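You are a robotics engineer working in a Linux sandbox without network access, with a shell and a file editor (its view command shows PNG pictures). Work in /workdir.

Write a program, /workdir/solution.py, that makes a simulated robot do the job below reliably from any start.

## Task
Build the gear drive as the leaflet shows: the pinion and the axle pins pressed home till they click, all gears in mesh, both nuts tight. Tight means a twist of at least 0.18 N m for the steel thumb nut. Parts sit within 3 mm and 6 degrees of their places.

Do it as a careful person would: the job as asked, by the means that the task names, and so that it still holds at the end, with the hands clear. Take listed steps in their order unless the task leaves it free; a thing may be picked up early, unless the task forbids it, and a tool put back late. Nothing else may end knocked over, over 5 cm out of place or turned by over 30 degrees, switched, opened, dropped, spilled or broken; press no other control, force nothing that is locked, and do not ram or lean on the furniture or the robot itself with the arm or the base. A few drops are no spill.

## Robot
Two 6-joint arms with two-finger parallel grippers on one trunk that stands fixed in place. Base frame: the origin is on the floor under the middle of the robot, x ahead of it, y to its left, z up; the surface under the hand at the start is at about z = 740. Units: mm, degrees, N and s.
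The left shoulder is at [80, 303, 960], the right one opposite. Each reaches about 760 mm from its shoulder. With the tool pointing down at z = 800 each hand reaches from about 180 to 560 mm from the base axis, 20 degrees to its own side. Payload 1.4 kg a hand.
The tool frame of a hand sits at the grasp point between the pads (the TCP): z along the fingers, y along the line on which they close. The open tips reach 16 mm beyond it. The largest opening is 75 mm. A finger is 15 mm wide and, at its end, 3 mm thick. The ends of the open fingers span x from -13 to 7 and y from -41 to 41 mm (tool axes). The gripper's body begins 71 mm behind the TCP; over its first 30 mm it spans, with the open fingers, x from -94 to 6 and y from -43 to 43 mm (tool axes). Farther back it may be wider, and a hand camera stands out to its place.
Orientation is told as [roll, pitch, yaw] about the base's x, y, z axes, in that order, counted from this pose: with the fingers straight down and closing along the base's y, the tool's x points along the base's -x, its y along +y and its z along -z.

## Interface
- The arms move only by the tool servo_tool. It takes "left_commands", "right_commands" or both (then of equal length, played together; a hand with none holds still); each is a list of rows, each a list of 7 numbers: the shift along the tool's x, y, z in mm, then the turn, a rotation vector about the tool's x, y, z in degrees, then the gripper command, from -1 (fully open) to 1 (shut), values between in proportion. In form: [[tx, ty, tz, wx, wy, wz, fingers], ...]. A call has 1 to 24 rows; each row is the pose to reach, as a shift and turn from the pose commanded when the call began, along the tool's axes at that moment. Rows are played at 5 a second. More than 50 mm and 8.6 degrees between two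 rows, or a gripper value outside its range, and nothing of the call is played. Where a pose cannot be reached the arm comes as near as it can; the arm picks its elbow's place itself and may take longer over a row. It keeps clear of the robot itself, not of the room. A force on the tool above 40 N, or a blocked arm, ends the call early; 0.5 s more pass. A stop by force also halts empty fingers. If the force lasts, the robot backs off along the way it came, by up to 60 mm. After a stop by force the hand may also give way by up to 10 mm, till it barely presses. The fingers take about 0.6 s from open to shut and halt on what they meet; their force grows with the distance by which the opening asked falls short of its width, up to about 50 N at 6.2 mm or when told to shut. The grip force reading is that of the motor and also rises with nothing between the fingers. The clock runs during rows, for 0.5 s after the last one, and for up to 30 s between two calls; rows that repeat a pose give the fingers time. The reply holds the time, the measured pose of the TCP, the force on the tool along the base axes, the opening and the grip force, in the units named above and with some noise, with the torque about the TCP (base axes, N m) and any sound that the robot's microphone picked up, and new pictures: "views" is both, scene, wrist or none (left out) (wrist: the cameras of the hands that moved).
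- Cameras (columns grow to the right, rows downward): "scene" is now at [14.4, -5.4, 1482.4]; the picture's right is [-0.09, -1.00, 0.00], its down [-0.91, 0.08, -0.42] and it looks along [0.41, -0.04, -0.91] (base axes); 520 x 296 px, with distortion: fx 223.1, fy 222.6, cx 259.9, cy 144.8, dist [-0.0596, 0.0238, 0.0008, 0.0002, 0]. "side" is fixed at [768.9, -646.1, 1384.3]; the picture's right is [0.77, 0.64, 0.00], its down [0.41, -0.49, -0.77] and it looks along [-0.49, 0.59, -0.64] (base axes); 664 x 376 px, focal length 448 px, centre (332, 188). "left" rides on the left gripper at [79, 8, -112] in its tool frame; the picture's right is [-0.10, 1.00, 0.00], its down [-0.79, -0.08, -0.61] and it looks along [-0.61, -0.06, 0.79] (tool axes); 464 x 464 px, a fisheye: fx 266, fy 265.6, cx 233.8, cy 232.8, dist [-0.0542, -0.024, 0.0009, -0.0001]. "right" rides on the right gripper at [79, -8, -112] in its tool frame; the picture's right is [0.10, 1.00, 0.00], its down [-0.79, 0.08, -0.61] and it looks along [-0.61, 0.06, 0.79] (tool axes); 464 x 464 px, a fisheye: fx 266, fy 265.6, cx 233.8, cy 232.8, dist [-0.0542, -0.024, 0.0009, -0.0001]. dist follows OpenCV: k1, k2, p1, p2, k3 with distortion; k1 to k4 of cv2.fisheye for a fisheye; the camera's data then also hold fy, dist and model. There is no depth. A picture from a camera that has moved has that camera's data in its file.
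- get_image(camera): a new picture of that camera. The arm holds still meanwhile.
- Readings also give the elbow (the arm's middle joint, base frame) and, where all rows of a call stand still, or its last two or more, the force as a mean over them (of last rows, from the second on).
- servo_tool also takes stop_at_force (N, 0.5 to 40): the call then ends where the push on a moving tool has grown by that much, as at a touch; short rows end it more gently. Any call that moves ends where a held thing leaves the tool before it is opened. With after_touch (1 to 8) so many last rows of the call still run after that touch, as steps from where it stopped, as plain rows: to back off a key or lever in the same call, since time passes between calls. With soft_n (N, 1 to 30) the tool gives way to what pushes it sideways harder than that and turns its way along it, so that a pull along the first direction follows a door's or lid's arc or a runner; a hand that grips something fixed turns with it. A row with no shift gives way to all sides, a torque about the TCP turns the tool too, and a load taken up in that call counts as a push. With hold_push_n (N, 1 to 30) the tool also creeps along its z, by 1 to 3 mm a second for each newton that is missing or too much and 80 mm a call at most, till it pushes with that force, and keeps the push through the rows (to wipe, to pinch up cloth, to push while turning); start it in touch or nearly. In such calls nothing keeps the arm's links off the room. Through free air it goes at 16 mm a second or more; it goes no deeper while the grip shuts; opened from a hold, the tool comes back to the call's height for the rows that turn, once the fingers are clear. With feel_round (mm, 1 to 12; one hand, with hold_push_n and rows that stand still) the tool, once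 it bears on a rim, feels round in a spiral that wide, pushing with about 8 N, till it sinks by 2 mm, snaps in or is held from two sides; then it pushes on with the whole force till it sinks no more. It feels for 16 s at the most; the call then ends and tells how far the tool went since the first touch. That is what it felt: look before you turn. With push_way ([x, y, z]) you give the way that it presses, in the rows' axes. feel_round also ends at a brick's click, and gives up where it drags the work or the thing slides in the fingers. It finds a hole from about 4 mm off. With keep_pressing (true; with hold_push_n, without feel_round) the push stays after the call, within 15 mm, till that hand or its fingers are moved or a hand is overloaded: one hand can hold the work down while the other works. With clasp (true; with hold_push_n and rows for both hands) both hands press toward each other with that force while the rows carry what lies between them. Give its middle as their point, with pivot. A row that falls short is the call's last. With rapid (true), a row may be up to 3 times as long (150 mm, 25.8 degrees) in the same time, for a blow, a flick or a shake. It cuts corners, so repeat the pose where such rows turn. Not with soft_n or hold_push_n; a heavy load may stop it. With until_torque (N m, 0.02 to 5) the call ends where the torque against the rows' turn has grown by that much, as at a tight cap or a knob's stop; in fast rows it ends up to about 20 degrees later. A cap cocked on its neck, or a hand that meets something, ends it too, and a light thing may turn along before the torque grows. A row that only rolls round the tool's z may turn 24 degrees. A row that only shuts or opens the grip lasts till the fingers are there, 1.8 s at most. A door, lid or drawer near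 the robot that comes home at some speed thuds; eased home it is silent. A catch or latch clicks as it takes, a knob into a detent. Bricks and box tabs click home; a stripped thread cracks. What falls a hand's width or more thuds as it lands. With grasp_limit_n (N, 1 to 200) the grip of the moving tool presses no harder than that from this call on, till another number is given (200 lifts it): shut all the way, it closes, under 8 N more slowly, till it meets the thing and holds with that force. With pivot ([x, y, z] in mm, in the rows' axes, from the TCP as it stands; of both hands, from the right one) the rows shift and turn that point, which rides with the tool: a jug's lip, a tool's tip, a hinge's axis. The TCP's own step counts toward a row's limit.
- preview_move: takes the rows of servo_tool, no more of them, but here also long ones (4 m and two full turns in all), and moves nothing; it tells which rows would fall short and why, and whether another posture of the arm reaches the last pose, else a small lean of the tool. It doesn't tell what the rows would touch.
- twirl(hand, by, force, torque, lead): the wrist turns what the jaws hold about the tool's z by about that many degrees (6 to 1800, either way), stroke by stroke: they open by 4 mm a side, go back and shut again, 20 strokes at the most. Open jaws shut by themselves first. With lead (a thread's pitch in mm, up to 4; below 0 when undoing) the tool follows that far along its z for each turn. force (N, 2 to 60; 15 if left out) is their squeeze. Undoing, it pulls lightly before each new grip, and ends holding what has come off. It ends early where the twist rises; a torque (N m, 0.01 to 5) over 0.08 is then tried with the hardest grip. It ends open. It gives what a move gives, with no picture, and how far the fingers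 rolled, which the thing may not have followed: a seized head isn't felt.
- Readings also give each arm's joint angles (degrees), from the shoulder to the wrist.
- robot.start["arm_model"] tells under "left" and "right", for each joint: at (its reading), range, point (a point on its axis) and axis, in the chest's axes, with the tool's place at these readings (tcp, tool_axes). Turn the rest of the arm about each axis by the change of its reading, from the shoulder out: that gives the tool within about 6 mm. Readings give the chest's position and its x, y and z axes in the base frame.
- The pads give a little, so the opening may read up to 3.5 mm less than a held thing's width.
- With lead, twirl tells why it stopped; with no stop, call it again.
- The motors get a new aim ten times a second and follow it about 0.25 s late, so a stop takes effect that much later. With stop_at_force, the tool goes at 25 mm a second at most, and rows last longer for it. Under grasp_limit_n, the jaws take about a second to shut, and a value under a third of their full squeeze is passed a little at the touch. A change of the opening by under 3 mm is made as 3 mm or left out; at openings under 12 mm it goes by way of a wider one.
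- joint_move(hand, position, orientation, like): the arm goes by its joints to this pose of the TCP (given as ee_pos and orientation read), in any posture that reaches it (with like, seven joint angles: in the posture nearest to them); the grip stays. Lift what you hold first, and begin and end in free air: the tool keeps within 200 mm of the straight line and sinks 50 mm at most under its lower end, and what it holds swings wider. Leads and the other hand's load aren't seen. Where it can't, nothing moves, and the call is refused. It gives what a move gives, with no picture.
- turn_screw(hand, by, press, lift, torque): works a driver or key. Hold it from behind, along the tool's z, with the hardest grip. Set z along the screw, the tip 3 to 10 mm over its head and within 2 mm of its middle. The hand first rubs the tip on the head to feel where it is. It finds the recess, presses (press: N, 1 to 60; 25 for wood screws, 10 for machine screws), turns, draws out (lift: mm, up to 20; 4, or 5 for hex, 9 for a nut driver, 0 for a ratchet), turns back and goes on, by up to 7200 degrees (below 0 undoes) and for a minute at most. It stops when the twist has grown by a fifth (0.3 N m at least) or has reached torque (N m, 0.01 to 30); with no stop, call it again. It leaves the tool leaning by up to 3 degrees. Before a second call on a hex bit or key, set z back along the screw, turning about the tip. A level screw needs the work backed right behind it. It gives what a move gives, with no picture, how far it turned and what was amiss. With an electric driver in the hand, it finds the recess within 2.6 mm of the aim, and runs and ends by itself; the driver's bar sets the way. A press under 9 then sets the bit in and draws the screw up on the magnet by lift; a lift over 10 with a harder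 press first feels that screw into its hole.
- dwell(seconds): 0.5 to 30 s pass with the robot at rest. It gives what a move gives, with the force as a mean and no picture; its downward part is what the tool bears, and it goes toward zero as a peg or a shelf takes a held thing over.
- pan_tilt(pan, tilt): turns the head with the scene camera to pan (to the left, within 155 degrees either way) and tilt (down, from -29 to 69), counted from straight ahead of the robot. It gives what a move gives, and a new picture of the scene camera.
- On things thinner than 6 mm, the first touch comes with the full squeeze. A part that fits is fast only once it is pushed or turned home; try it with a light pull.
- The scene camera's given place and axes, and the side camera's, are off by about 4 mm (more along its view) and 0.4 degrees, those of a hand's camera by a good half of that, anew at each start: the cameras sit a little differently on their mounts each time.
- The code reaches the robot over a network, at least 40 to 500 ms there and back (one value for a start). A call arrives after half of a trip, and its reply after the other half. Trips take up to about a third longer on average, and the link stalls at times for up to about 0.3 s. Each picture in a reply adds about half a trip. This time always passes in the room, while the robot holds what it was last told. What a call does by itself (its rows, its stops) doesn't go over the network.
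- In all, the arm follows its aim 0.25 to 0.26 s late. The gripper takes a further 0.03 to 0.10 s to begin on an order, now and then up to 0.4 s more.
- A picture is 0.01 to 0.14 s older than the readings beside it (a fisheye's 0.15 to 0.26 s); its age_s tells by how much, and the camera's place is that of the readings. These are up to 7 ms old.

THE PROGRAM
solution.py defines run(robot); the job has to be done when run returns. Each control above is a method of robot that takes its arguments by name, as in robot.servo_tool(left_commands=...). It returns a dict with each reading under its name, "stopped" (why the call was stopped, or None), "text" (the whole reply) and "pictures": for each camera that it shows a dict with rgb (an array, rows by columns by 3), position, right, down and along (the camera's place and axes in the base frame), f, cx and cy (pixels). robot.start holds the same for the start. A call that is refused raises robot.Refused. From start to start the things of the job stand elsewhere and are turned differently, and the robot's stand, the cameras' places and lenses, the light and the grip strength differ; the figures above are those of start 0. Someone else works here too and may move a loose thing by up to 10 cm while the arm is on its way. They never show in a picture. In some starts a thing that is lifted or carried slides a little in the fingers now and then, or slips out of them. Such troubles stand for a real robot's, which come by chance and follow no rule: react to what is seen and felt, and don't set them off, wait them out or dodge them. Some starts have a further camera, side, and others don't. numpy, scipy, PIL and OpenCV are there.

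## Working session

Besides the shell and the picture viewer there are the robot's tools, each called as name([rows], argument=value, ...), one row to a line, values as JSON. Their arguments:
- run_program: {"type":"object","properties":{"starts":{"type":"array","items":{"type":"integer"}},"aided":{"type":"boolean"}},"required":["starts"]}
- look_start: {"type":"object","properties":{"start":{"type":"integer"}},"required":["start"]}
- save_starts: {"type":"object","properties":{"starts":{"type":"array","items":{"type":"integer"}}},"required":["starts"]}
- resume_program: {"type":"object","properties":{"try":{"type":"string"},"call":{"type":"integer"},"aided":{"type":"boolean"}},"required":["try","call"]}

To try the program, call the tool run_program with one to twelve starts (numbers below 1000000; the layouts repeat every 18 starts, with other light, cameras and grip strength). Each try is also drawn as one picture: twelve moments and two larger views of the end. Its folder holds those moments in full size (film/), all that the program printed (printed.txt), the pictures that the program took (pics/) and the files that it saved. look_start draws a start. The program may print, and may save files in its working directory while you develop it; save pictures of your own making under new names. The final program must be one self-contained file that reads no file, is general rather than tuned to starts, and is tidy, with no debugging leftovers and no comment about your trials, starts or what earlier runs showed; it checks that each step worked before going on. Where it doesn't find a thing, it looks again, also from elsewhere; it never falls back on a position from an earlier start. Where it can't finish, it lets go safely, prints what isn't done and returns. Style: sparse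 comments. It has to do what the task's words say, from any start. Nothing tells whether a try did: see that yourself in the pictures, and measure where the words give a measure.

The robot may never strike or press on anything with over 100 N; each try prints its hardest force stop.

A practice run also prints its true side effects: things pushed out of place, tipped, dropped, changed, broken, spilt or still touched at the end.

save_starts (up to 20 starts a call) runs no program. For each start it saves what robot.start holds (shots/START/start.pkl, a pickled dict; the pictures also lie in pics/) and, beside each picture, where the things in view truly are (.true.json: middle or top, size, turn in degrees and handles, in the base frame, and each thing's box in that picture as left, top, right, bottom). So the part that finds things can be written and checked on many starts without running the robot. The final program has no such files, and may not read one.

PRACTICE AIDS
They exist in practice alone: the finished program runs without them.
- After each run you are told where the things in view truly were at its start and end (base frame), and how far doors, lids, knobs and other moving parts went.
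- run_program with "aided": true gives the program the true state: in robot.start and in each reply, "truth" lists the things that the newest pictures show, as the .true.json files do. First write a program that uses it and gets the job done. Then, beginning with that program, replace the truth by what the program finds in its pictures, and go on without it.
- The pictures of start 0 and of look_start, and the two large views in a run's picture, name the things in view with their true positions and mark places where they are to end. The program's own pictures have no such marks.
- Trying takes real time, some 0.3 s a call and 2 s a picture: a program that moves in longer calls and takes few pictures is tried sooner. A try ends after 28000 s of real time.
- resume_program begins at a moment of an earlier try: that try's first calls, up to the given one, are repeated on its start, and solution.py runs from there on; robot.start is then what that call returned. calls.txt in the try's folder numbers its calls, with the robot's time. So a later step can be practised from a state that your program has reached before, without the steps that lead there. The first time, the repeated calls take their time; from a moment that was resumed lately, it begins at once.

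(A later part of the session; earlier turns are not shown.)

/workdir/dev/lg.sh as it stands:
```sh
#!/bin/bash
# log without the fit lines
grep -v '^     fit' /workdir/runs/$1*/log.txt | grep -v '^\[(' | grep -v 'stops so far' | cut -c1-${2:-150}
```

run_program(starts=[23,18,28,29,31,32,33])

```text
start 23: the program ran to its end; ended at 1997 s after 656 calls; force stops 0; side effects: none; picture: runs/030_start23/film.png
truly, at the start (base frame, mm): red gear motor middle [254.0, -323.0, 767.0], turned -155.0 degrees; yellow spacer middle [437.0, 71.0, 755.0], turned -130.0 degrees; yellow gear middle [354.0, 349.0, 765.0], turned 142.0 degrees; orange spacer middle [533.0, 213.0, 759.0], turned -53.0 degrees; orange gear middle [282.0, 225.0, 761.0], turned -115.0 degrees; blue spacer middle [280.0, 315.0, 763.0], turned 47.0 degrees; blue gear middle [459.0, 330.0, 757.0], turned 66.0 degrees; black sleeve middle [500.0, 138.0, 779.0], turned -165.0 degrees; black sleeve middle [172.0, 137.0, 779.0], turned 39.0 degrees; bridge bar middle [220.0, 40.0, 764.0], turned -90.0 degrees; white pinion middle [537.0, -99.0, 758.0], turned 134.0 degrees; axle pin middle [340.0, -160.0, 783.0], turned -90.0 degrees; axle pin middle [340.0, -210.0, 783.0], turned -90.0 degrees; axle pin middle [340.0, -260.0, 783.0], turned -90.0 degrees; steel thumb nut middle [383.0, -355.0, 755.0], turned -51.0 degrees; steel thumb nut middle [203.0, -227.0, 755.0], turned 12.0 degrees
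truly, at the end (base frame, mm): red gear motor middle [341.0, -22.0, 779.0], turned -90.0 degrees; yellow spacer middle [341.0, 40.0, 781.0], turned -135.0 degrees; yellow gear middle [341.0, 40.0, 803.0], turned -156.0 degrees; orange spacer middle [340.0, 77.0, 785.0], turned 143.0 degrees; orange gear middle [340.0, 77.0, 807.0], turned -120.0 degrees; blue spacer middle [340.0, 113.0, 789.0], turned 18.0 degrees; blue gear middle [340.0, 114.0, 811.0], turned 47.0 degrees; black sleeve middle [341.0, 154.0, 790.0], turned 10.0 degrees; black sleeve middle [340.0, -74.0, 790.0], turned 98.0 degrees; bridge bar middle [341.0, 40.0, 823.0], turned -90.0 degrees; white pinion middle [341.0, 3.0, 796.0], turned -135.0 degrees; axle pin middle [340.0, 77.0, 795.0], turned -76.0 degrees; axle pin middle [340.0, 40.0, 795.0], turned -80.0 degrees; axle pin middle [340.0, 113.0, 795.0], turned -59.0 degrees; steel thumb nut middle [341.0, 154.0, 833.0], turned -169.0 degrees; steel thumb nut middle [340.0, -74.0, 832.0], turned -29.0 degrees

start 18: the program ran to its end; ended at 1988 s after 719 calls; force stops 0; side effects: none; picture: runs/030_start18/film.png
truly, at the start (base frame, mm): red gear motor middle [278.0, -335.0, 767.0], turned -74.0 degrees; yellow spacer middle [171.0, 101.0, 755.0], turned -54.0 degrees; yellow gear middle [451.0, 53.0, 765.0], turned -70.0 degrees; orange spacer middle [543.0, -79.0, 759.0], turned -168.0 degrees; orange gear middle [292.0, 261.0, 761.0], turned -123.0 degrees; blue spacer middle [252.0, 40.0, 763.0], turned 8.0 degrees; blue gear middle [444.0, -84.0, 757.0], turned 132.0 degrees; black sleeve middle [480.0, 185.0, 779.0], turned 30.0 degrees; black sleeve middle [258.0, 123.0, 779.0], turned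 178.0 degrees; bridge bar middle [220.0, -110.0, 764.0], turned -90.0 degrees; white pinion middle [494.0, -274.0, 758.0], turned -71.0 degrees; axle pin middle [340.0, -310.0, 783.0], turned -90.0 degrees; axle pin middle [340.0, -360.0, 783.0], turned -90.0 degrees; axle pin middle [340.0, -410.0, 783.0], turned -90.0 degrees; steel thumb nut middle [406.0, -423.0, 755.0], turned 0.0 degrees; steel thumb nut middle [240.0, -448.0, 755.0], turned 70.0 degrees
truly, at the end (base frame, mm): red gear motor middle [341.0, -172.0, 779.0], turned -91.0 degrees; yellow spacer middle [340.0, -110.0, 781.0], turned -59.0 degrees; yellow gear middle [341.0, -110.0, 803.0], turned -66.0 degrees; orange spacer middle [341.0, -73.0, 785.0], turned -178.0 degrees; orange gear middle [341.0, -73.0, 807.0], turned -29.0 degrees; blue spacer middle [341.0, -37.0, 789.0], turned -11.0 degrees; blue gear middle [341.0, -37.0, 811.0], turned -113.0 degrees; black sleeve middle [340.0, -225.0, 790.0], turned 45.0 degrees; black sleeve middle [341.0, 4.0, 790.0], turned 149.0 degrees; bridge bar middle [340.0, -110.0, 823.0], turned -90.0 degrees; white pinion middle [341.0, -147.0, 796.0], turned -11.0 degrees; axle pin middle [341.0, -110.0, 795.0], turned -75.0 degrees; axle pin middle [340.0, -37.0, 795.0], turned -15.0 degrees; axle pin middle [341.0, -73.0, 795.0], turned -15.0 degrees; steel thumb nut middle [340.0, 4.0, 832.0], turned 62.0 degrees; steel thumb nut middle [341.0, -224.0, 832.0], turned 148.0 degrees

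start 28: the program ran to its end; ended at 2161 s after 694 calls; force stops 0; side effects: none; picture: runs/030_start28/film.png
truly, at the start (base frame, mm): red gear motor middle [552.0, -468.0, 767.0], turned -97.0 degrees; yellow spacer middle [409.0, 90.0, 755.0], turned -33.0 degrees; yellow gear middle [490.0, 222.0, 765.0], turned -175.0 degrees; orange spacer middle [407.0, 313.0, 759.0], turned -105.0 degrees; orange gear middle [685.0, 201.0, 761.0], turned -73.0 degrees; blue spacer middle [324.0, 8.0, 763.0], turned -4.0 degrees; blue gear middle [665.0, -89.0, 757.0], turned -142.0 degrees; black sleeve middle [639.0, 35.0, 779.0], turned -166.0 degrees; black sleeve middle [443.0, 313.0, 779.0], turned 12.0 degrees; bridge bar middle [370.0, -60.0, 764.0], turned -90.0 degrees; white pinion middle [604.0, -194.0, 758.0], turned 118.0 degrees; axle pin middle [490.0, -260.0, 783.0], turned -90.0 degrees; axle pin middle [490.0, -310.0, 783.0], turned -90.0 degrees; axle pin middle [490.0, -360.0, 783.0], turned -90.0 degrees; steel thumb nut middle [368.0, -284.0, 755.0], turned -112.0 degrees; steel thumb nut middle [592.0, -392.0, 755.0], turned 157.0 degrees
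truly, at the end (base frame, mm): red gear motor middle [491.0, -122.0, 779.0], turned -88.0 degrees; yellow gear middle [490.0, -60.0, 803.0], turned -151.0 degrees; orange gear middle [490.0, -24.0, 807.0], turned -66.0 degrees; blue spacer middle [490.0, 13.0, 789.0], turned 85.0 degrees; blue gear middle [490.0, 13.0, 811.0], turned -101.0 degrees; black sleeve middle [491.0, -175.0, 790.0], turned 179.0 degrees; black sleeve middle [490.0, 53.0, 790.0], turned 162.0 degrees; bridge bar middle [490.0, -60.0, 823.0], turned -90.0 degrees; white pinion middle [490.0, -96.0, 796.0], turned 103.0 degrees; axle pin middle [490.0, 13.0, 795.0], turned -32.0 degrees; axle pin middle [490.0, -24.0, 795.0], turned 120.0 degrees; axle pin middle [490.0, -60.0, 795.0], turned -100.0 degrees; steel thumb nut middle [490.0, 53.0, 833.0], turned -126.0 degrees; steel thumb nut middle [490.0, -175.0, 832.0], turned -143.0 degrees

start 29: the program ran to its end; ended at 1919 s after 674 calls; force stops 0; side effects: none; picture: runs/030_start29/film.png
truly, at the start (base frame, mm): red gear motor middle [466.0, -347.0, 767.0], turned 2.0 degrees; yellow spacer middle [405.0, 176.0, 755.0], turned -24.0 degrees; yellow gear middle [389.0, 340.0, 765.0], turned 9.0 degrees; orange spacer middle [655.0, 334.0, 759.0], turned -30.0 degrees; orange gear middle [638.0, 171.0, 761.0], turned 113.0 degrees; blue spacer middle [510.0, 412.0, 763.0], turned -116.0 degrees; blue gear middle [532.0, 290.0, 757.0], turned -110.0 degrees; black sleeve middle [613.0, 381.0, 779.0], turned -93.0 degrees; black sleeve middle [468.0, 385.0, 779.0], turned 38.0 degrees; bridge bar middle [370.0, 40.0, 764.0], turned -90.0 degrees; white pinion middle [364.0, -131.0, 758.0],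 turned 3.0 degrees; axle pin middle [490.0, -160.0, 783.0], turned -90.0 degrees; axle pin middle [490.0, -210.0, 783.0], turned -90.0 degrees; axle pin middle [490.0, -260.0, 783.0], turned -90.0 degrees; steel thumb nut middle [393.0, -330.0, 755.0], turned -114.0 degrees; steel thumb nut middle [628.0, 4.0, 755.0], turned 41.0 degrees
truly, at the end (base frame, mm): red gear motor middle [490.0, -21.0, 779.0], turned -89.0 degrees; yellow spacer middle [490.0, 41.0, 781.0], turned -88.0 degrees; yellow gear middle [490.0, 41.0, 803.0], turned 23.0 degrees; orange spacer middle [490.0, 77.0, 785.0], turned -27.0 degrees; orange gear middle [490.0, 77.0, 807.0], turned 131.0 degrees; blue spacer middle [490.0, 114.0, 789.0], turned -103.0 degrees; blue gear middle [490.0, 114.0, 811.0], turned -119.0 degrees; black sleeve middle [491.0, -74.0, 790.0], turned -113.0 degrees; black sleeve middle [490.0, 154.0, 790.0], turned 55.0 degrees; bridge bar middle [490.0, 41.0, 823.0], turned -90.0 degrees; white pinion middle [490.0, 4.0, 796.0], turned -61.0 degrees; axle pin middle [490.0, 41.0, 795.0], turned -25.0 degrees; axle pin middle [490.0, 114.0, 795.0], turned -24.0 degrees; axle pin middle [490.0, 77.0, 795.0], turned -35.0 degrees; steel thumb nut middle [490.0, 154.0, 832.0], turned -124.0 degrees; steel thumb nut middle [490.0, -74.0, 832.0], turned -14.0 degrees

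start 31: the program ran to its end; ended at 1739 s after 629 calls; force stops 0; side effects: none; picture: runs/030_start31/film.png
truly, at the start (base frame, mm): red gear motor middle [331.0, -219.0, 767.0], turned 92.0 degrees; yellow spacer middle [359.0, 243.0, 755.0], turned -51.0 degrees; yellow gear middle [556.0, 115.0, 765.0], turned 10.0 degrees; orange spacer middle [330.0, 212.0, 759.0], turned 103.0 degrees; orange gear middle [567.0, 320.0, 761.0], turned 156.0 degrees; blue spacer middle [369.0, 9.0, 763.0], turned 72.0 degrees; blue gear middle [542.0, -28.0, 757.0], turned 28.0 degrees; black sleeve middle [622.0, 221.0, 779.0], turned -14.0 degrees; black sleeve middle [514.0, 210.0, 779.0], turned -15.0 degrees; bridge bar middle [320.0, -10.0, 764.0], turned -90.0 degrees; white pinion middle [359.0, -302.0, 758.0], turned -31.0 degrees; axle pin middle [440.0, -210.0, 783.0], turned -90.0 degrees; axle pin middle [440.0, -260.0, 783.0], turned -90.0 degrees; axle pin middle [440.0, -310.0, 783.0], turned -90.0 degrees; steel thumb nut middle [635.0, -253.0, 755.0], turned -92.0 degrees; steel thumb nut middle [569.0, -100.0, 755.0], turned 20.0 degrees
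truly, at the end (base frame, mm): red gear motor middle [440.0, -71.0, 779.0], turned -91.0 degrees; yellow spacer middle [440.0, -10.0, 781.0], turned -101.0 degrees; yellow gear middle [440.0, -10.0, 803.0], turned 28.0 degrees; orange spacer middle [441.0, 26.0, 785.0], turned -63.0 degrees; orange gear middle [440.0, 26.0, 807.0], turned 114.0 degrees; blue spacer middle [440.0, 63.0, 789.0], turned -177.0 degrees; blue gear middle [440.0, 63.0, 811.0], turned 65.0 degrees; black sleeve middle [440.0, -124.0, 790.0], turned -45.0 degrees; black sleeve middle [440.0, 104.0, 790.0], turned 16.0 degrees; bridge bar middle [440.0, -10.0, 823.0], turned -90.0 degrees; white pinion middle [441.0, -46.0, 796.0], turned 0.0 degrees; axle pin middle [440.0, 26.0, 795.0], turned 96.0 degrees; axle pin middle [440.0, -10.0, 795.0], turned -105.0 degrees; axle pin middle [440.0, 63.0, 795.0], turned 135.0 degrees; steel thumb nut middle [440.0, -125.0, 832.0], turned -104.0 degrees; steel thumb nut middle [440.0, 103.0, 832.0], turned -12.0 degrees

start 32: the program ran to its end; ended at 2103 s after 645 calls; force stops 0; side effects: none; picture: runs/030_start32/film.png
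truly, at the start (base frame, mm): red gear motor middle [578.0, -220.0, 767.0], turned 51.0 degrees; yellow spacer middle [495.0, 141.0, 755.0], turned -159.0 degrees; yellow gear middle [391.0, 294.0, 765.0], turned -53.0 degrees; orange spacer middle [529.0, 223.0, 759.0], turned -73.0 degrees; orange gear middle [576.0, -50.0, 761.0], turned 41.0 degrees; blue spacer middle [365.0, -3.0, 763.0], turned -111.0 degrees; blue gear middle [389.0, 186.0, 757.0], turned -6.0 degrees; black sleeve middle [551.0, 132.0, 779.0], turned -99.0 degrees; black sleeve middle [397.0, 101.0, 779.0], turned 9.0 degrees; bridge bar middle [320.0, -60.0, 764.0], turned -90.0 degrees; white pinion middle [398.0, -262.0, 758.0], turned 144.0 degrees; axle pin middle [440.0, -260.0, 783.0], turned -90.0 degrees; axle pin middle [440.0, -310.0, 783.0], turned -90.0 degrees; axle pin middle [440.0, -360.0, 783.0], turned -90.0 degrees; steel thumb nut middle [627.0, -341.0, 755.0], turned -93.0 degrees; steel thumb nut middle [327.0, -380.0, 755.0], turned 19.0 degrees
truly, at the end (base frame, mm): red gear motor middle [439.0, -122.0, 779.0], turned -90.0 degrees; yellow spacer middle [440.0, -60.0, 781.0], turned -41.0 degrees; yellow gear middle [440.0, -60.0, 803.0], turned -143.0 degrees; orange spacer middle [440.0, -23.0, 785.0], turned -20.0 degrees; orange gear middle [440.0, -23.0, 807.0], turned 13.0 degrees; blue spacer middle [440.0, 13.0, 789.0], turned 157.0 degrees; blue gear middle [440.0, 13.0, 811.0], turned -103.0 degrees; black sleeve middle [440.0, -174.0, 790.0], turned -76.0 degrees; black sleeve middle [441.0, 54.0, 790.0], turned 58.0 degrees; bridge bar middle [440.0, -60.0, 823.0], turned -91.0 degrees; white pinion middle [439.0, -96.0, 796.0], turned 45.0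 degrees; axle pin middle [440.0, -60.0, 795.0], turned -106.0 degrees; axle pin middle [440.0, 13.0, 795.0], turned 124.0 degrees; axle pin middle [440.0, -23.0, 795.0], turned 80.0 degrees; steel thumb nut middle [439.0, -174.0, 832.0], turned -108.0 degrees; steel thumb nut middle [441.0, 54.0, 832.0], turned 22.0 degrees

start 33: the program ran to its end; ended at 2713 s after 954 calls; force stops 0; side effects: none; picture: runs/030_start33/film.png
truly, at the start (base frame, mm): red gear motor middle [543.0, -270.0, 767.0], turned 80.0 degrees; yellow spacer middle [224.0, 173.0, 755.0], turned -6.0 degrees; yellow gear middle [517.0, 322.0, 765.0], turned 37.0 degrees; orange spacer middle [367.0, 231.0, 759.0], turned -14.0 degrees; orange gear middle [564.0, -14.0, 761.0], turned 154.0 degrees; blue spacer middle [254.0, 312.0, 763.0], turned 123.0 degrees; blue gear middle [533.0, 79.0, 757.0], turned 131.0 degrees; black sleeve middle [473.0, -63.0, 779.0], turned -162.0 degrees; black sleeve middle [399.0, 212.0, 779.0], turned 172.0 degrees; bridge bar middle [270.0, -10.0, 764.0], turned -90.0 degrees; white pinion middle [321.0, -177.0, 758.0], turned -168.0 degrees; axle pin middle [390.0, -210.0, 783.0], turned -90.0 degrees; axle pin middle [390.0, -260.0, 783.0], turned -90.0 degrees; axle pin middle [390.0, -310.0, 783.0], turned -90.0 degrees; steel thumb nut middle [318.0, 49.0, 755.0], turned -89.0 degrees; steel thumb nut middle [283.0, -368.0, 755.0], turned 143.0 degrees
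truly, at the end (base frame, mm): red gear motor middle [390.0, -70.0, 779.0], turned -89.0 degrees; yellow spacer middle [390.0, -9.0, 781.0], turned -105.0 degrees; yellow gear middle [390.0, -9.0, 803.0], turned 118.0 degrees; orange spacer middle [390.0, 28.0, 785.0], turned 152.0 degrees; orange gear middle [390.0, 27.0, 807.0], turned 108.0 degrees; blue spacer middle [390.0, 64.0, 789.0], turned 93.0 degrees; blue gear middle [390.0, 64.0, 811.0], turned -41.0 degrees; black sleeve middle [390.0, -124.0, 791.0], turned 108.0 degrees; black sleeve middle [390.0, 105.0, 790.0], turned -54.0 degrees; bridge bar middle [390.0, -10.0, 823.0], turned -90.0 degrees; white pinion middle [389.0, -45.0, 796.0], turned -130.0 degrees; axle pin middle [390.0, -9.0, 795.0], turned -101.0 degrees; axle pin middle [390.0, 64.0, 795.0], turned 130.0 degrees; axle pin middle [390.0, 28.0, 795.0], turned 81.0 degrees; steel thumb nut middle [391.0, 105.0, 832.0], turned 42.0 degrees; steel thumb nut middle [288.0, 49.0, 762.0], turned -146.0 degrees
thumb nut 2 the thumb nut is not where it was
```

```bash
cd /workdir; for s in 23 18 28 29 31 32 33; do echo "== $s"; grep -v '^     fit' runs/030_start$s/log.txt | grep -E 'TROUBLE|slid|felt|hold unseen|stopped|crack' | cut -c1-170 | head -30; done; ls runs/030_start23
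```

```text
== 23
   [297] hold unseen 0.24 0.26
   [355] stopped in row 9 (right hand): the held thing left the tool; the commanded pose is now the measured one
   [356] TROUBLE the right arm was stopped: stopped in row 9 (right hand): the held thing left the tool; the commanded pose is now the measured one
   [370] stopped in row 11 (right hand): the held thing left the tool; the commanded pose is now the measured one
   [371] TROUBLE the right arm was stopped: stopped in row 11 (right hand): the held thing left the tool; the commanded pose is now the measured one
   [388] slid [-0.1  -0.18 -0.37 -2.    1.14  0.01] 30.33 42.02 0.55
   [518] stopped in row 12 (left hand): the torque grew by the amount asked; the commanded pose is now the measured one
   [644] stopped in row 10 (right hand): the torque grew by the amount asked; the commanded pose is now the measured one
== 18
   [146] TROUBLE the fingers do not get down round the yellow spacer
   [163] TROUBLE the fingers do not get down round the yellow spacer
   [180] TROUBLE the fingers do not get down round the yellow spacer
   [197] TROUBLE the fingers do not get down round the yellow spacer
   [216] TROUBLE the fingers do not get down round the yellow spacer
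   [581] stopped in row 12 (left hand): the torque grew by the amount asked; the commanded pose is now the measured one
   [703] stopped in row 14 (right hand): the torque grew by the amount asked; the commanded pose is now the measured one
== 28
   [124] slid [ 0.31  0.19 -6.56  0.56 -0.93  0.  ] 9.07 15.5 0.75
   [150] slid [-0.3  -0.23  4.53 -0.35  0.45 -0.01] 9.0 14.14 0.82
   [151] slid [-0.41 -0.41  3.92 -0.53  0.57 -0.  ] 7.82 16.8 0.81
   [157] felt 9.03 [-1.4  -1.55 -0.04 -0.01 -0.04 -0.  ]
   [529] stopped in row 17 (left hand): the torque grew by the amount asked; the commanded pose is now the measured one
   [677] stopped in row 4 (right hand): the torque grew by the amount asked; the commanded pose is now the measured one
== 29
   [219] TROUBLE the fingers did not close on the orange spacer
   [496] stopped in row 13 (left hand): the torque grew by the amount asked; the commanded pose is now the measured one
   [519] slid [ 0.09 -0.11  2.58 -0.81 -0.76 -0.01] 25.01 76.11 0.96
   [660] stopped in row 13 (right hand): the torque grew by the amount asked; the commanded pose is now the measured one
== 31
   [117] slid [ 0.69  0.7  -6.06  0.96 -0.91  0.01] 10.41 18.38 0.91
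   [198] TROUBLE the fingers do not get down round the blue spacer
   [248] TROUBLE the orange gear is not where it was
   [476] stopped in row 12 (left hand): the torque grew by the amount asked; the commanded pose is now the measured one
   [617] stopped in row 11 (right hand): the torque grew by the amount asked; the commanded pose is now the measured one
== 32
   [137] hold unseen 0.25 0.5
   [164] slid [ 0.81  0.39 -5.98  0.74 -1.25  0.  ] 11.32 19.51 0.8
   [507] stopped in row 12 (left hand): the torque grew by the amount asked; the commanded pose is now the measured one
   [628] stopped in row 14 (right hand): the torque grew by the amount asked; the commanded pose is now the measured one
== 33
   [55] hold unseen 0.2 0.2
   [57] hold unseen 0.18 0.2
   [62] hold unseen 0.19 0.2
   [77] hold unseen 0.33 0.35
   [79] hold unseen 0.3 0.32
   [84] hold unseen 0.33 0.33
   [90] hold unseen 0.35 0.35
   [94] hold unseen 0.3 0.42
   [100] slid [-0.12 -0.75 -7.13  0.06  0.   -3.48] 12.61 20.16 0.46
   [134] hold unseen 0.09 0.26
   [136] hold unseen 0.3 0.37
   [140] hold unseen 0.16 0.38
   [157] hold unseen 0.13 0.29
   [159] hold unseen 0.12 0.2
   [160] hold unseen 0.15 0.33
   [183] hold unseen 0.21 0.27
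   [214] TROUBLE something is in the way of the orange spacer
   [282] TROUBLE the orange gear is not where it was
   [355] TROUBLE the sleeve is not where it was
   [367] TROUBLE the fingers do not get down round the sleeve
   [379] hold unseen 0.15 0.17
   [381] hold unseen 0.17 0.19
   [383] hold unseen 0.15 0.18
   [387] hold unseen 0.17 0.17
   [392] hold unseen 0.18 0.23
   [396] hold unseen 0.19 0.23
   [401] hold unseen 0.17 0.17
   [404] hold unseen 0.17 0.17
   [407] hold unseen 0.19 0.21
   [413] hold unseen 0.25 0.24
calls.txt
film
film.png
log.pkl
log.txt
pics
printed.txt
solution.py
state0.pkl
state1.pkl
state10.pkl
state11.pkl
state12.pkl
state13.pkl
state14.pkl
state15.pkl
state2.pkl
state3.pkl
state4.pkl
state5.pkl
state6.pkl
state7.pkl
state8.pkl
state9.pkl
```

```bash
cd /workdir && for s in 23 18 28 29 31 32; do echo "== $s"; grep -v '^     fit' runs/030_start$s/log.txt | awk '/STEP thumb nut 2/{print last2; print last} {last2=last; last=$0} END{}' | cut -c1-150; grep ' wind ' runs/030_start$s/log.txt | tail -2 | cut -c1-150; done
```

```text
== 23
   [523] wind 1 0.3 0.05 -2.12 [ 0.36 -2.56  0.84] 25.3
   [524] wind 2 0.39 0.05 -3.21 [ 0.35 -0.62  0.8 ] 25.3
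   [649] wind 1 0.29 0.06 2.42 [ 2.17 -1.39  0.37] 25.8
   [650] wind 2 0.38 0.06 2.71 [ 1.24 -2.38  0.65] 25.8
== 18
   [588] wind 2 0.34 0.05 -2.97 [ 0.15 -1.63  0.31] 25.5
   [589] wind 3 0.39 0.05 -2.96 [-1.5  -2.69  0.28] 25.5
   [713] wind 4 0.28 0.05 2.23 [-0.4  -2.14  0.15] 25.1
   [714] wind 5 0.41 0.05 3.08 [-0.51 -2.15  0.89] 25.1
== 28
   [534] stroke 15 77.6 78.5 0.77 [-0.46 -0.4  -0.3 ]
   [536] wind 1 0.35 0.04 -1.98 [2.36 3.61 0.55] 25.8
   [688] wind 5 0.26 0.04 1.68 [ 0.87 -2.57  0.35] 25.1
   [689] wind 6 0.36 0.04 2.88 [ 0.81 -1.94  0.11] 25.1
== 29
   [500] stroke 15 77.26 78.24 0.73 [0.7  0.44 0.43]
   [502] wind 1 0.37 0.03 -2.56 [ 1.68 -1.12 -0.09] 25.2
   [668] wind 2 0.31 0.05 2.28 [ 0.54 -0.89  0.79] 25.2
   [669] wind 3 0.39 0.05 2.74 [ 1.37 -2.32  0.81] 25.2
== 31
   [482] wind 2 0.28 0.04 -2.45 [-0.8  -2.54 -0.  ] 26.0
   [483] wind 3 0.36 0.04 -3.42 [-0.52 -1.22  0.49] 26.0
   [616] wind 1 0.03 0.05 1.43 [0.99 0.11 0.08] 25.8
   [623] wind 1 0.4 0.04 2.97 [ 1.72 -1.71  0.37] 25.8
== 32
   [510] stroke 15 77.83 78.95 0.66 [-0.43  0.64 -2.35]
   [512] wind 1 0.35 0.03 -3.03 [ 2.4   0.96 -0.02] 26.2
   [639] wind 7 0.33 0.05 2.63 [ 0.72 -1.96  0.13] 25.2
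   [640] wind 8 0.43 0.05 3.27 [ 0.28 -1.51  0.19] 25.2
```

```bash
cd /workdir && dev/lg.sh 030_start33 130 | grep -v -E 'stroke|turned|wind' | awk '/STEP the orange spacer/{p=1} p' | grep -v 'hold unseen' | head -150
```

```text
STEP the orange spacer 593.5 211
   [211] plan True 24.77 left 150 0
   [214] TROUBLE something is in the way of the orange spacer
   [216] plan True 29.4 left 195 0
   [222] grip [ 0.44 -0.52  0.58] [-0.4  -0.35  0.6 ]
   [233] insert 0 [-0.43  0.09] -9.25 0.12 [-0.06 -0.16  0.81]
   [234] home [-0.2   0.    1.45] 0.15 [ 0.14 -0.3   0.87] 
   [235] home [-0.14  0.18  0.1 ] 0.16 [-0.32 -0.11  7.77] 
   [235] home [-0.14  0.18  0.1 ] 0.16 [-0.32 -0.11  7.77] 
   [238] inspect [ 0.41 -0.03  1.9 ] -0.0 0.83
STEP the blue spacer 674.0 238
   [238] plan True 10.51 left 30 0
   [244] grip [-0.   -0.33 -0.68] [ 0.22 -0.05  0.87]
   [255] insert 0 [ 1.22 -0.83] -8.49 0.24 [-0.29  0.13  0.86]
   [256] home [0.19 0.28 1.83] 0.06 [-0.12  0.08  0.58] 
   [257] home [ 0.4   0.05 -0.69] 0.14 [-0.45 -0.24  6.65] 
   [257] home [ 0.4   0.05 -0.69] 0.14 [-0.45 -0.24  6.65] 
   [260] inspect [-0.02 -0.28  0.56] 0.0 0.58
STEP the yellow gear 729.0 260
   [260] plan True 12.89 left 30 0
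   [266] grip [ 0.7  -0.42 -0.09] [-0.1  -0.06  0.3 ]
   [276] insert 0 [-1.33  0.55] -8.06 0.1 [-0.14 -0.39  0.68]
   [277] home [-0.59 -0.15  1.46] 0.47 [-0.09 -0.29  1.  ] 
   [278] home [-1.12  0.4   0.55] 0.51 [-0.06 -0.28  8.02] 
   [278] home [-1.12  0.4   0.55] 0.51 [-0.06 -0.28  8.02] 
   [281] inspect [-0.88  0.25  1.  ] -83.18 0.75
STEP the orange gear 785.2 281
   [281] plan True 49.97 left 60 25
   [282] TROUBLE the orange gear is not where it was
   [284] plan True 54.18 left 180 -35
   [292] grip [ 0.85 -0.05 -0.08] [-0.46 -1.2   1.18]
   [299] insert 0 [ 3.38 -4.55] -0.03 1.38 [-0.96 -0.38  3.15]
   [303] insert 1 [ 0.71 -0.44] -8.8 0.25 [-0.09 -0.29  0.89]
   [304] home [ 0.42 -0.2   0.8 ] 0.17 [-0.71  0.54  1.15] 
   [304] home [ 0.42 -0.2   0.8 ] 0.17 [-0.71  0.54  1.15] 
   [307] inspect [ 0.47 -0.25  0.47] -50.79 0.68
STEP the blue gear 860.9 307
   [307] plan True 24.2 left 180 -8
   [316] grip [-0.15 -1.38 -1.09] [ 0.19 -0.15  0.64]
   [327] insert 0 [-0.28  0.27] -8.46 0.23 [ 0.05 -0.14  0.66]
   [328] home [-0.16  0.65  1.83] 0.28 [ 0.44 -0.18  2.56] 
   [329] home [ 0.61 -0.09  0.95] 0.29 [0.05 0.23 6.76] 
   [329] home [ 0.61 -0.09  0.95] 0.29 [0.05 0.23 6.76] 
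   [332] inspect [-0.53  0.91  0.92] 63.21 0.89
STEP sleeve 1 928.7 332
   [332] plan True 24.71 left 45 -8
   [337] grip [-1.63 -0.06 -0.52] [ 0.03 -0.16  0.52]
   [347] insert 0 [-0.25 -0.03] -8.13 0.24 [ 0.36 -0.13  0.92]
   [348] home [1.14 0.22 0.44] 0.31 [-0.36 -0.24  2.29] 
   [348] home [1.14 0.22 0.44] 0.31 [-0.36 -0.24  2.29] 
   [351] inspect [-0.65 -0.62  1.27] 0.0 0.77
STEP sleeve 2 985.1 351
   [351] plan True 19.84 right 225 0
   [355] TROUBLE the sleeve is not where it was
   [358] plan True 16.74 right 30 0
   [367] grip [ 1.55  0.16 -3.57] [-0.43  1.21 -0.03]
   [367] TROUBLE the fingers do not get down round the sleeve
   [370] plan True 18.56 right 180 0
   [375] grip [ 0.93  0.91 -0.6 ] [ 0.12 -0.38  0.49]
   [383] insert 0 [ 0.64 -0.68] -0.59 0.07 [-0.38  1.66  8.99]
   [387] insert 1 [-0.74 -0.03] -0.64 0.24 [-0.44  2.26  9.04]
   [392] insert 2 [-0.17  0.32] -0.47 0.44 [-0.26  2.03  9.74]
   [396] insert 3 [-0.33 -2.56] -0.58 0.28 [-0.14  1.53  8.83]
   [401] insert 4 [ 0.22 -0.16] -0.48 0.36 [0.24 1.02 8.6 ]
   [404] insert 5 [0.06 1.49] -0.49 0.17 [0.12 2.66 9.93]
   [407] insert 6 [ 0.71 -2.48] -0.63 0.26 [-0.22  1.28  8.79]
   [413] insert 7 [-1.4  -1.05] -0.59 0.24 [-0.55  2.6  10.22]
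   [417] insert 8 [ 3.14 -0.75] -9.85 0.51 [ 0.02 -0.1   1.02]
   [418] home [ 3.89 -0.08  1.53] 0.63 [1.11 0.59 0.9 ] 
   [419] home [ 3.38 -0.21 -0.14] 0.56 [0.92 0.39 7.05] 
   [419] home [ 3.38 -0.21 -0.14] 0.56 [0.92 0.39 7.05] 
   [422] inspect [0.6  0.43 0.44] -0.0 0.96
STEP the bridge bar 1181.5 422
   [422] plan True 10.67 left 0 0
   [432] grip [-0.94  1.26 -0.52] [ 0.05 -0.12  0.75]
   [443] insert 0 [ 1.63 -0.05] -7.44 0.2 [ 0.04 -0.32 -0.55]
   [444] home [ 1.3  -0.05  1.53] 0.22 [-0.16 -0.7   0.17] 
   [445] home [ 0.6  -0.29 -0.57] 0.09 [-1.59 -0.93  4.27] 
   [445] home [ 0.6  -0.29 -0.57] 0.09 [-1.59 -0.93  4.27] 
   [448] inspect [0.05 0.04 1.05] 0.09 0.98
STEP thumb nut 1 1245.9 448
   [448] plan True 30.4 right 150 -16
   [457] grip [ 0.52  0.84 -0.09] [-0.03  0.15  1.01]
   [470] insert 0 [-0.75  0.34] 1.24 0.66 [2.01 1.08 7.72]
   [473] insert 1 [-2.26 -0.2 ] 1.48 1.26 [1.84 1.42 6.83]
   [477] insert 2 [ 0.8  -0.28] 1.33 1.08 [1.41 0.59 6.67]
   [481] insert 3 [-1.4   0.68] 1.36 0.84 [1.77 1.09 7.51]
   [486] insert 4 [ 0.12 -0.42] 1.2 1.42 [1.94 1.23 8.44]
   [492] insert 5 [-0.72  0.5 ] 1.01 0.84 [1.53 0.59 4.3 ]
   [498] insert 6 [-4.27 -0.1 ] 1.25 0.99 [1.69 0.67 3.91]
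   [504] insert 7 [-0.75  1.4 ] 1.36 1.35 [2.61 1.72 7.93]
   [510] insert 8 [-1.02  0.19] 1.32 0.73 [1.51 0.03 4.07]
   [515] insert 9 [2.23 1.3 ] 1.2 1.01 [2.01 1.8  8.31]
   [520] insert 10 [-3.5 -2.4] 1.2 0.19 [1.75 0.77 5.99]
   [523] insert 11 [ 0.45 -0.3 ] 0.91 1.42 [2.51 1.7  9.1 ]
   [526] insert 12 [-1.05 -1.54] 1.3 0.26 [ 1.8  -0.61  4.82]
   [530] insert 13 [ 0.43 -0.66] 1.38 0.65 [1.88 0.22 6.22]
   [535] insert 14 [-2.86  1.07] 0.83 0.6 [1.81 1.24 5.93]
   [539] insert 15 [4.61 1.24] 1.14 0.19 [ 1.82 -0.35  4.38]
   [542] insert 16 [-5.75 -0.88] 1.44 1.3 [1.83 1.53 8.48]
   [543] TROUBLE the thumb nut does not go in
   [554] plan True 33.5 left 90 8
   [563] grip [-0.6  -0.68 -4.69] [-1.44 -2.15  4.67]
   [563] TROUBLE the fingers do not get down round the thumb nut
   [568] plan True 51.27 left 285 -8
   [576] grip [-3.58 -8.86 -6.26] [-0.33  1.15  3.09]
   [576] TROUBLE the fingers do not get down round the thumb nut
   [581] plan True 56.33 right 90 16
   [592] grip [ 0.79 -0.47 -1.88] [-0.45  0.31  3.96]
   [602] insert 0 [-0.33  0.81] 0.04 0.71 [-2.63  2.28  2.24]
   [608] insert 1 [-0.95 -3.28] 0.05 0.57 [-2.26  1.34  4.14]
   [613] insert 2 [-0.85 -0.01] 0.2 0.68 [-2.07  1.69  4.47]
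   [618] insert 3 [ 0.36 -1.  ] -0.21 0.29 [-2.46  2.05  2.22]
   [623] insert 4 [0.03 0.85] 0.0 0.51 [-2.65  1.97  2.68]
   [627] insert 5 [-3.79  2.91] 0.25 1.39 [-2.87  1.81  1.92]
   [632] insert 6 [-0.95 -0.9 ] 0.01 0.93 [-2.59  2.13  1.62]
   [637] insert 7 [-1.22 -1.16] 0.12 0.33 [-2.95  1.81  2.49]
   [641] insert 8 [0.16 1.13] -0.08 0.64 [-2.63  2.02  2.14]
   [644] insert 9 [-2.96  2.66] 0.04 0.82 [-2.65  1.85  1.21]
   [649] insert 10 [ 4.85 -4.52] -0.04 0.34 [-0.53 -0.1   8.42]
   [653] insert 11 [-1.24  0.91] -0.03 0.61 [-2.86  1.86  2.13]
   [658] insert 12 [0.93 0.55] -0.16 0.6 [-2.61  1.47  2.07]
   [663] insert 13 [-0.7   2.76] -0.2 0.86 [-2.57  1.68  2.11]
   [667] insert 14 [ 1.89 -1.92] -0.31 0.18 [-1.82  0.55  2.94]
   [671] insert 15 [-3.3   4.11] 0.03 0.52 [-2.44  1.51  2.82]
   [675] insert 16 [ 3.44 -2.49] -0.54 0.65 [-2.78  1.67  2.24]
   [676] TROUBLE the thumb nut does not go in
   [686] plan True 7.28 left 0 0
   [692] grip [-1.21 -0.19 -0.26] [0.26 0.24 1.08]
   [699] insert 0 [0.02 0.53] -8.56 0.1 [0.19 1.1  3.68]
   [700] home [-0.22  0.28  0.21] 0.16 [-0.31 -0.53  2.38] 
   [700] home [-0.22  0.28  0.21] 0.16 [-0.31 -0.53  2.38] 
   [703] inspect [-0.31  0.6   0.91] -0.0 0.85
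   [703] sweep left 0 131.54 -20.77
   [784] stopped in row 12 (left hand): the torque grew by the amount asked; the commanded pose is now the measured one
STEP thumb nut 2 2180.2 794
   [794] plan True 69.84 right 135 33
   [797] TROUBLE the thumb nut is not where it was
   [814] plan True 7.3 right 180 0
   [823] grip [ -0.87   1.21 -10.99] [0.14 0.41 8.45]
   [823] TROUBLE the fingers do not get down round the thumb nut
   [840] plan True 10.0 right 225 0
   [845] TROUBLE the thumb nut is not where it was
   [850] plan True 11.32 right 120 0
   [854] TROUBLE the thumb nut is not where it was
   [870] plan True 11.82 right 75 0
   [871] TROUBLE the thumb nut is not where it was
   [887] plan True 18.36 right 45 0
   [888] TROUBLE the thumb nut is not where it was
   [904] plan True 18.99 right 255 0
```

View /workdir/runs/030_start33/film.png

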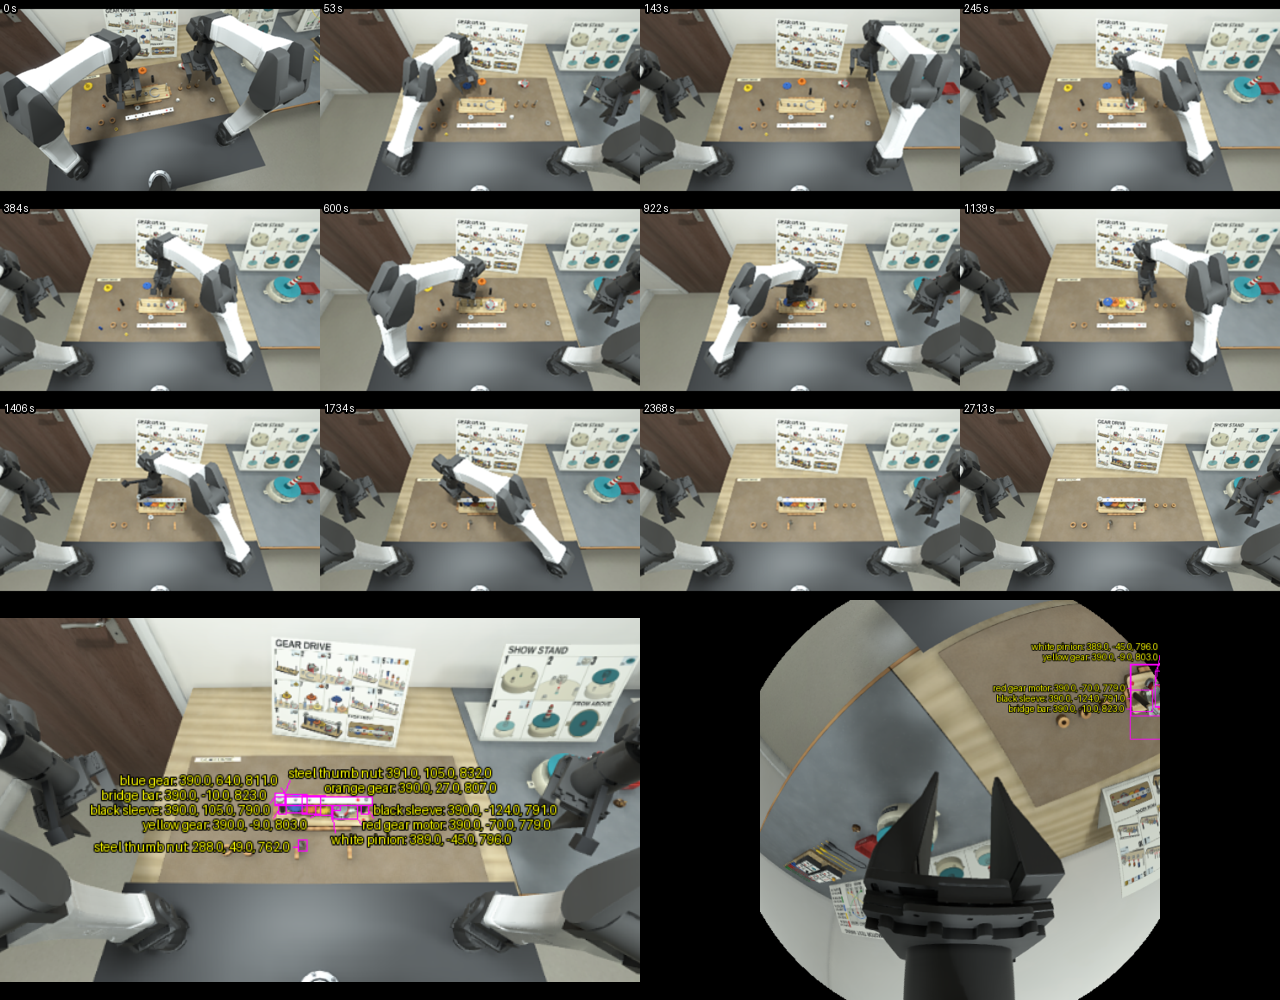

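```bash
cd /workdir && for s in 33 23 18 28 29 31 32; do echo "== $s"; grep 'fit_mount' runs/030_start$s/log.txt | cut -c1-150; done; cat dev/vf.py dev/vh.py dev/vw.py
```

```text
== 33
     fit v0 fit_mount  111/116 [-0.2  -0.83  3.03 -0.05 -0.02 -0.02] sd [0.48 0.43 0.45 0.17 0.18 0.11]
     fit v1 fit_mount  111/116 [ 0.   -0.18  0.13 -0.05 -0.01 -0.01] sd [0.46 0.37 0.32 0.15 0.17 0.09]
     fit v2 fit_mount  89/116 [-0.01 -0.1   0.03 -0.04  0.   -0.  ] sd [0.44 0.33 0.27 0.14 0.17 0.08]
     fit v16 fit_mount  27/116 [-0.5  -2.12 -0.51  0.06 -0.05 -0.05] sd [0.59 0.8  1.56 0.19 0.19 0.19]
     fit v17 fit_mount  23/116 [ 0.37 -0.96 -0.34  0.03  0.   -0.03] sd [0.55 0.73 1.64 0.19 0.19 0.19]
     fit v18 fit_mount  17/116 [-1.98 -0.42 -0.25  0.02 -0.09  0.  ] sd [0.62 0.98 1.63 0.19 0.19 0.19]
== 23
     fit v0 fit_mount  109/116 [-2.15 -1.18 -0.89 -0.   -0.1   0.01] sd [0.5  0.44 0.51 0.17 0.18 0.12]
     fit v1 fit_mount  111/116 [-0.03 -0.05 -0.04 -0.03  0.01 -0.  ] sd [0.48 0.37 0.37 0.16 0.17 0.1 ]
     fit v2 fit_mount  88/116 [-0.   -0.04  0.03 -0.01  0.    0.01] sd [0.47 0.34 0.31 0.15 0.17 0.09]
     fit v12 fit_mount  112/116 [ 1.41 -2.79 -1.21  0.04  0.08  0.06] sd [0.49 0.46 0.48 0.17 0.18 0.12]
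     fit v13 fit_mount  111/116 [-0.02 -0.2   0.09 -0.06  0.01  0.03] sd [0.48 0.39 0.35 0.16 0.17 0.1 ]
     fit v14 fit_mount  100/116 [-0.   -0.14  0.1  -0.03  0.    0.01] sd [0.46 0.35 0.3  0.15 0.17 0.09]
== 18
     fit v0 fit_mount  110/116 [ 0.59 -1.16 -0.24 -0.01  0.02 -0.07] sd [0.49 0.44 0.51 0.18 0.18 0.12]
     fit v1 fit_mount  112/116 [-0.01 -0.07 -0.04 -0.04  0.   -0.01] sd [0.48 0.38 0.36 0.16 0.17 0.1 ]
     fit v2 fit_mount  102/116 [ 0.01 -0.07  0.03 -0.02 -0.   -0.01] sd [0.46 0.34 0.3  0.15 0.17 0.09]
     fit v12 fit_mount  107/116 [-2.19 -3.47  0.53  0.09 -0.12 -0.11] sd [0.5  0.47 0.54 0.17 0.18 0.14]
     fit v13 fit_mount  111/116 [-0.01 -0.27  0.25 -0.06 -0.02 -0.07] sd [0.48 0.4  0.37 0.16 0.17 0.11]
     fit v14 fit_mount  93/116 [-0.01 -0.12  0.01 -0.05 -0.   -0.02] sd [0.46 0.35 0.3  0.15 0.17 0.09]
== 28
     fit v0 fit_mount  107/116 [-0.14 -3.58  1.22  0.09  0.01  0.06] sd [0.49 0.45 0.51 0.18 0.18 0.13]
     fit v1 fit_mount  109/116 [-0.04 -0.17  0.13 -0.04  0.01  0.01] sd [0.48 0.39 0.36 0.16 0.18 0.1 ]
     fit v2 fit_mount  84/116 [-0.   -0.02  0.07 -0.01 -0.    0.01] sd [0.47 0.35 0.32 0.15 0.17 0.1 ]
     fit v12 fit_mount  106/116 [-0.67 -1.95 -3.75  0.03 -0.07 -0.14] sd [0.5  0.46 0.54 0.17 0.18 0.13]
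     fit v13 fit_mount  108/116 [ 0.01 -0.08 -0.06 -0.05 -0.02 -0.06] sd [0.49 0.39 0.39 0.16 0.17 0.11]
     fit v14 fit_mount  110/116 [ 0.01 -0.1  -0.   -0.04 -0.   -0.03] sd [0.47 0.35 0.32 0.15 0.17 0.09]
== 29
     fit v0 fit_mount  112/116 [-0.28 -0.48  0.5  -0.04  0.02  0.14] sd [0.49 0.44 0.51 0.17 0.18 0.12]
     fit v1 fit_mount  110/116 [-0.02 -0.11 -0.02 -0.05  0.01  0.03] sd [0.48 0.37 0.37 0.16 0.18 0.1 ]
     fit v2 fit_mount  108/116 [-0.   -0.02 -0.02 -0.02  0.    0.02] sd [0.47 0.34 0.31 0.15 0.17 0.09]
     fit v12 fit_mount  112/116 [ 0.31 -0.65 -1.11 -0.06  0.02 -0.03] sd [0.49 0.44 0.5  0.17 0.18 0.12]
     fit v13 fit_mount  107/116 [-0.06 -0.13  0.02 -0.06  0.02 -0.01] sd [0.48 0.38 0.36 0.16 0.17 0.1 ]
     fit v14 fit_mount  111/116 [-0.05 -0.1  -0.03 -0.06  0.02 -0.01] sd [0.47 0.34 0.29 0.15 0.17 0.09]
== 31
     fit v0 fit_mount  110/116 [-0.39  1.53  2.73 -0.1  -0.    0.  ] sd [0.49 0.42 0.5  0.17 0.18 0.12]
     fit v1 fit_mount  111/116 [-0.03 -0.06 -0.04 -0.04  0.01  0.  ] sd [0.47 0.35 0.36 0.16 0.17 0.1 ]
     fit v2 fit_mount  107/116 [-0.03 -0.04  0.02 -0.01  0.01 -0.  ] sd [0.46 0.32 0.3  0.15 0.17 0.09]
     fit v12 fit_mount  103/116 [ 0.56 -1.45  1.11  0.03  0.08  0.17] sd [0.5  0.48 0.54 0.18 0.18 0.14]
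     fit v13 fit_mount  107/116 [-0.04 -0.15  0.15 -0.03  0.04  0.08] sd [0.48 0.4  0.38 0.16 0.17 0.12]
     fit v14 fit_mount  106/116 [-0.03 -0.11  0.04 -0.03  0.02  0.05] sd [0.46 0.36 0.31 0.15 0.17 0.1 ]
== 32
     fit v0 fit_mount  110/116 [ 0.07 -0.73  2.27  0.01 -0.01 -0.01] sd [0.48 0.42 0.47 0.17 0.18 0.12]
     fit v1 fit_mount  109/116 [-0.01 -0.07  0.02 -0.03  0.   -0.01] sd [0.47 0.35 0.35 0.15 0.17 0.09]
     fit v2 fit_mount  89/116 [-0.02 -0.02 -0.03 -0.02  0.01  0.  ] sd [0.46 0.32 0.29 0.14 0.17 0.09]
     fit v12 fit_mount  104/116 [ 0.96  0.96  3.27 -0.13  0.05  0.02] sd [0.49 0.43 0.49 0.17 0.18 0.12]
     fit v13 fit_mount  105/116 [-0.01 -0.16  0.07 -0.07  0.   -0.01] sd [0.47 0.37 0.35 0.16 0.17 0.1 ]
     fit v14 fit_mount  109/116 [-0.02 -0.13  0.06 -0.05  0.01  0.  ] sd [0.46 0.33 0.29 0.14 0.17 0.08]
exec(open('/workdir/dev/lib.py').read())
# vf.py run:call:x:y ... : the view of that call around a plate point, with the fits near it
ims=[]; Ls={}
for a in sys.argv[1:]:
    run,c,x,y,*z=a.split(':'); L=Ls.setdefault(run,None) or load(run); Ls[run]=L
    for n,d in enumerate(L['views']):
        if d['call']==int(c):
            v=mkview(d); p=v.pixels(moved(inverse(v.pose),np.array([float(x),float(y),float(z[0]) if z else 10])))
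            F=[f for f in L['fits'] if f['n']==n and f['who']=='refine' and len(f['px']) and norm(f['px'].mean(0)-p)<40]
            f=max(F,key=lambda f:f['hits'].sum()) if F else None
            sets=[(f['px'][f['hits']],(0,255,0)),(f['px'][~f['hits']],(0,0,255))] if f else []
            ims.append(overlay(v.rgb,sets,box=(*p,70),text=f"c{c} v{n} "+(f"{f['hits'].sum()}/{len(f['hits'])}" if f else ''),flip=False))
tile(ims,4)
exec(open('/workdir/dev/lib.py').read())
# vh.py run:call ... : the held part as chosen after the view of that call
def shape_of(cyl): return [s for s in PARTS if np.array_equal(np.array(s.cylinders),np.array(cyl))][0]
def held_px(v,shape,pose):
    M=inverse(v.mount)@pose; h=v.held; v.held=[]; v.on_robot=frame((1e4,0,1e4)); e=shape.edges(inverse(M)[:3,3],False); p=moved(M,e[:,:3]); p=p[v.shows(p)]; v.held=h; return v.pixels(p)
if __name__=='__main__':
    ims=[]; Ls={}
    for a in sys.argv[1:]:
        run,cs=a.split(':'); L=Ls.get(run) or load(run+'/'); Ls[run]=L
        for c in cs.split(','):
            for n,d in enumerate(L['views']):
                if d['call']==int(c) and L['views'][n+1]['held']:
                    v=mkview(d); pose,cyl=L['views'][n+1]['held'][0]; px=held_px(v,shape_of(cyl),pose)
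                    ims.append(overlay(v.rgb,[(px,(0,255,0))],text=f"{run[-2:]} c{c}",flip=False,gamma=.6))
    tile(ims,4)
exec(open('/workdir/dev/lib.py').read())
# vw.py run call0 call1 [zoom]: the views between two calls, with the last refine fit
L=load(sys.argv[1]); a,b=map(int,sys.argv[2:4]); z=float(sys.argv[4]) if len(sys.argv)>4 else 150; ims=[]
for n,d in enumerate(L['views']):
    if a<=d['call']<=b:
        F=[f for f in L['fits'] if f['n']==n and f['who']=='refine' and len(f['px'])] if len(sys.argv)>5 else []
        sets=[s for f in F[-1:] for s in ((f['px'][f['hits']],(0,255,0)),(f['px'][~f['hits']],(0,0,255)))]
        ims.append(overlay(d['pic']['rgb']*d['gain'],sets,box=(232,232 if z>200 else 225,z),text=f"v{n} c{d['call']} {d['side'][0]} {d['opening']:.1f}",flip=False))
tile(ims[:12],4)
```

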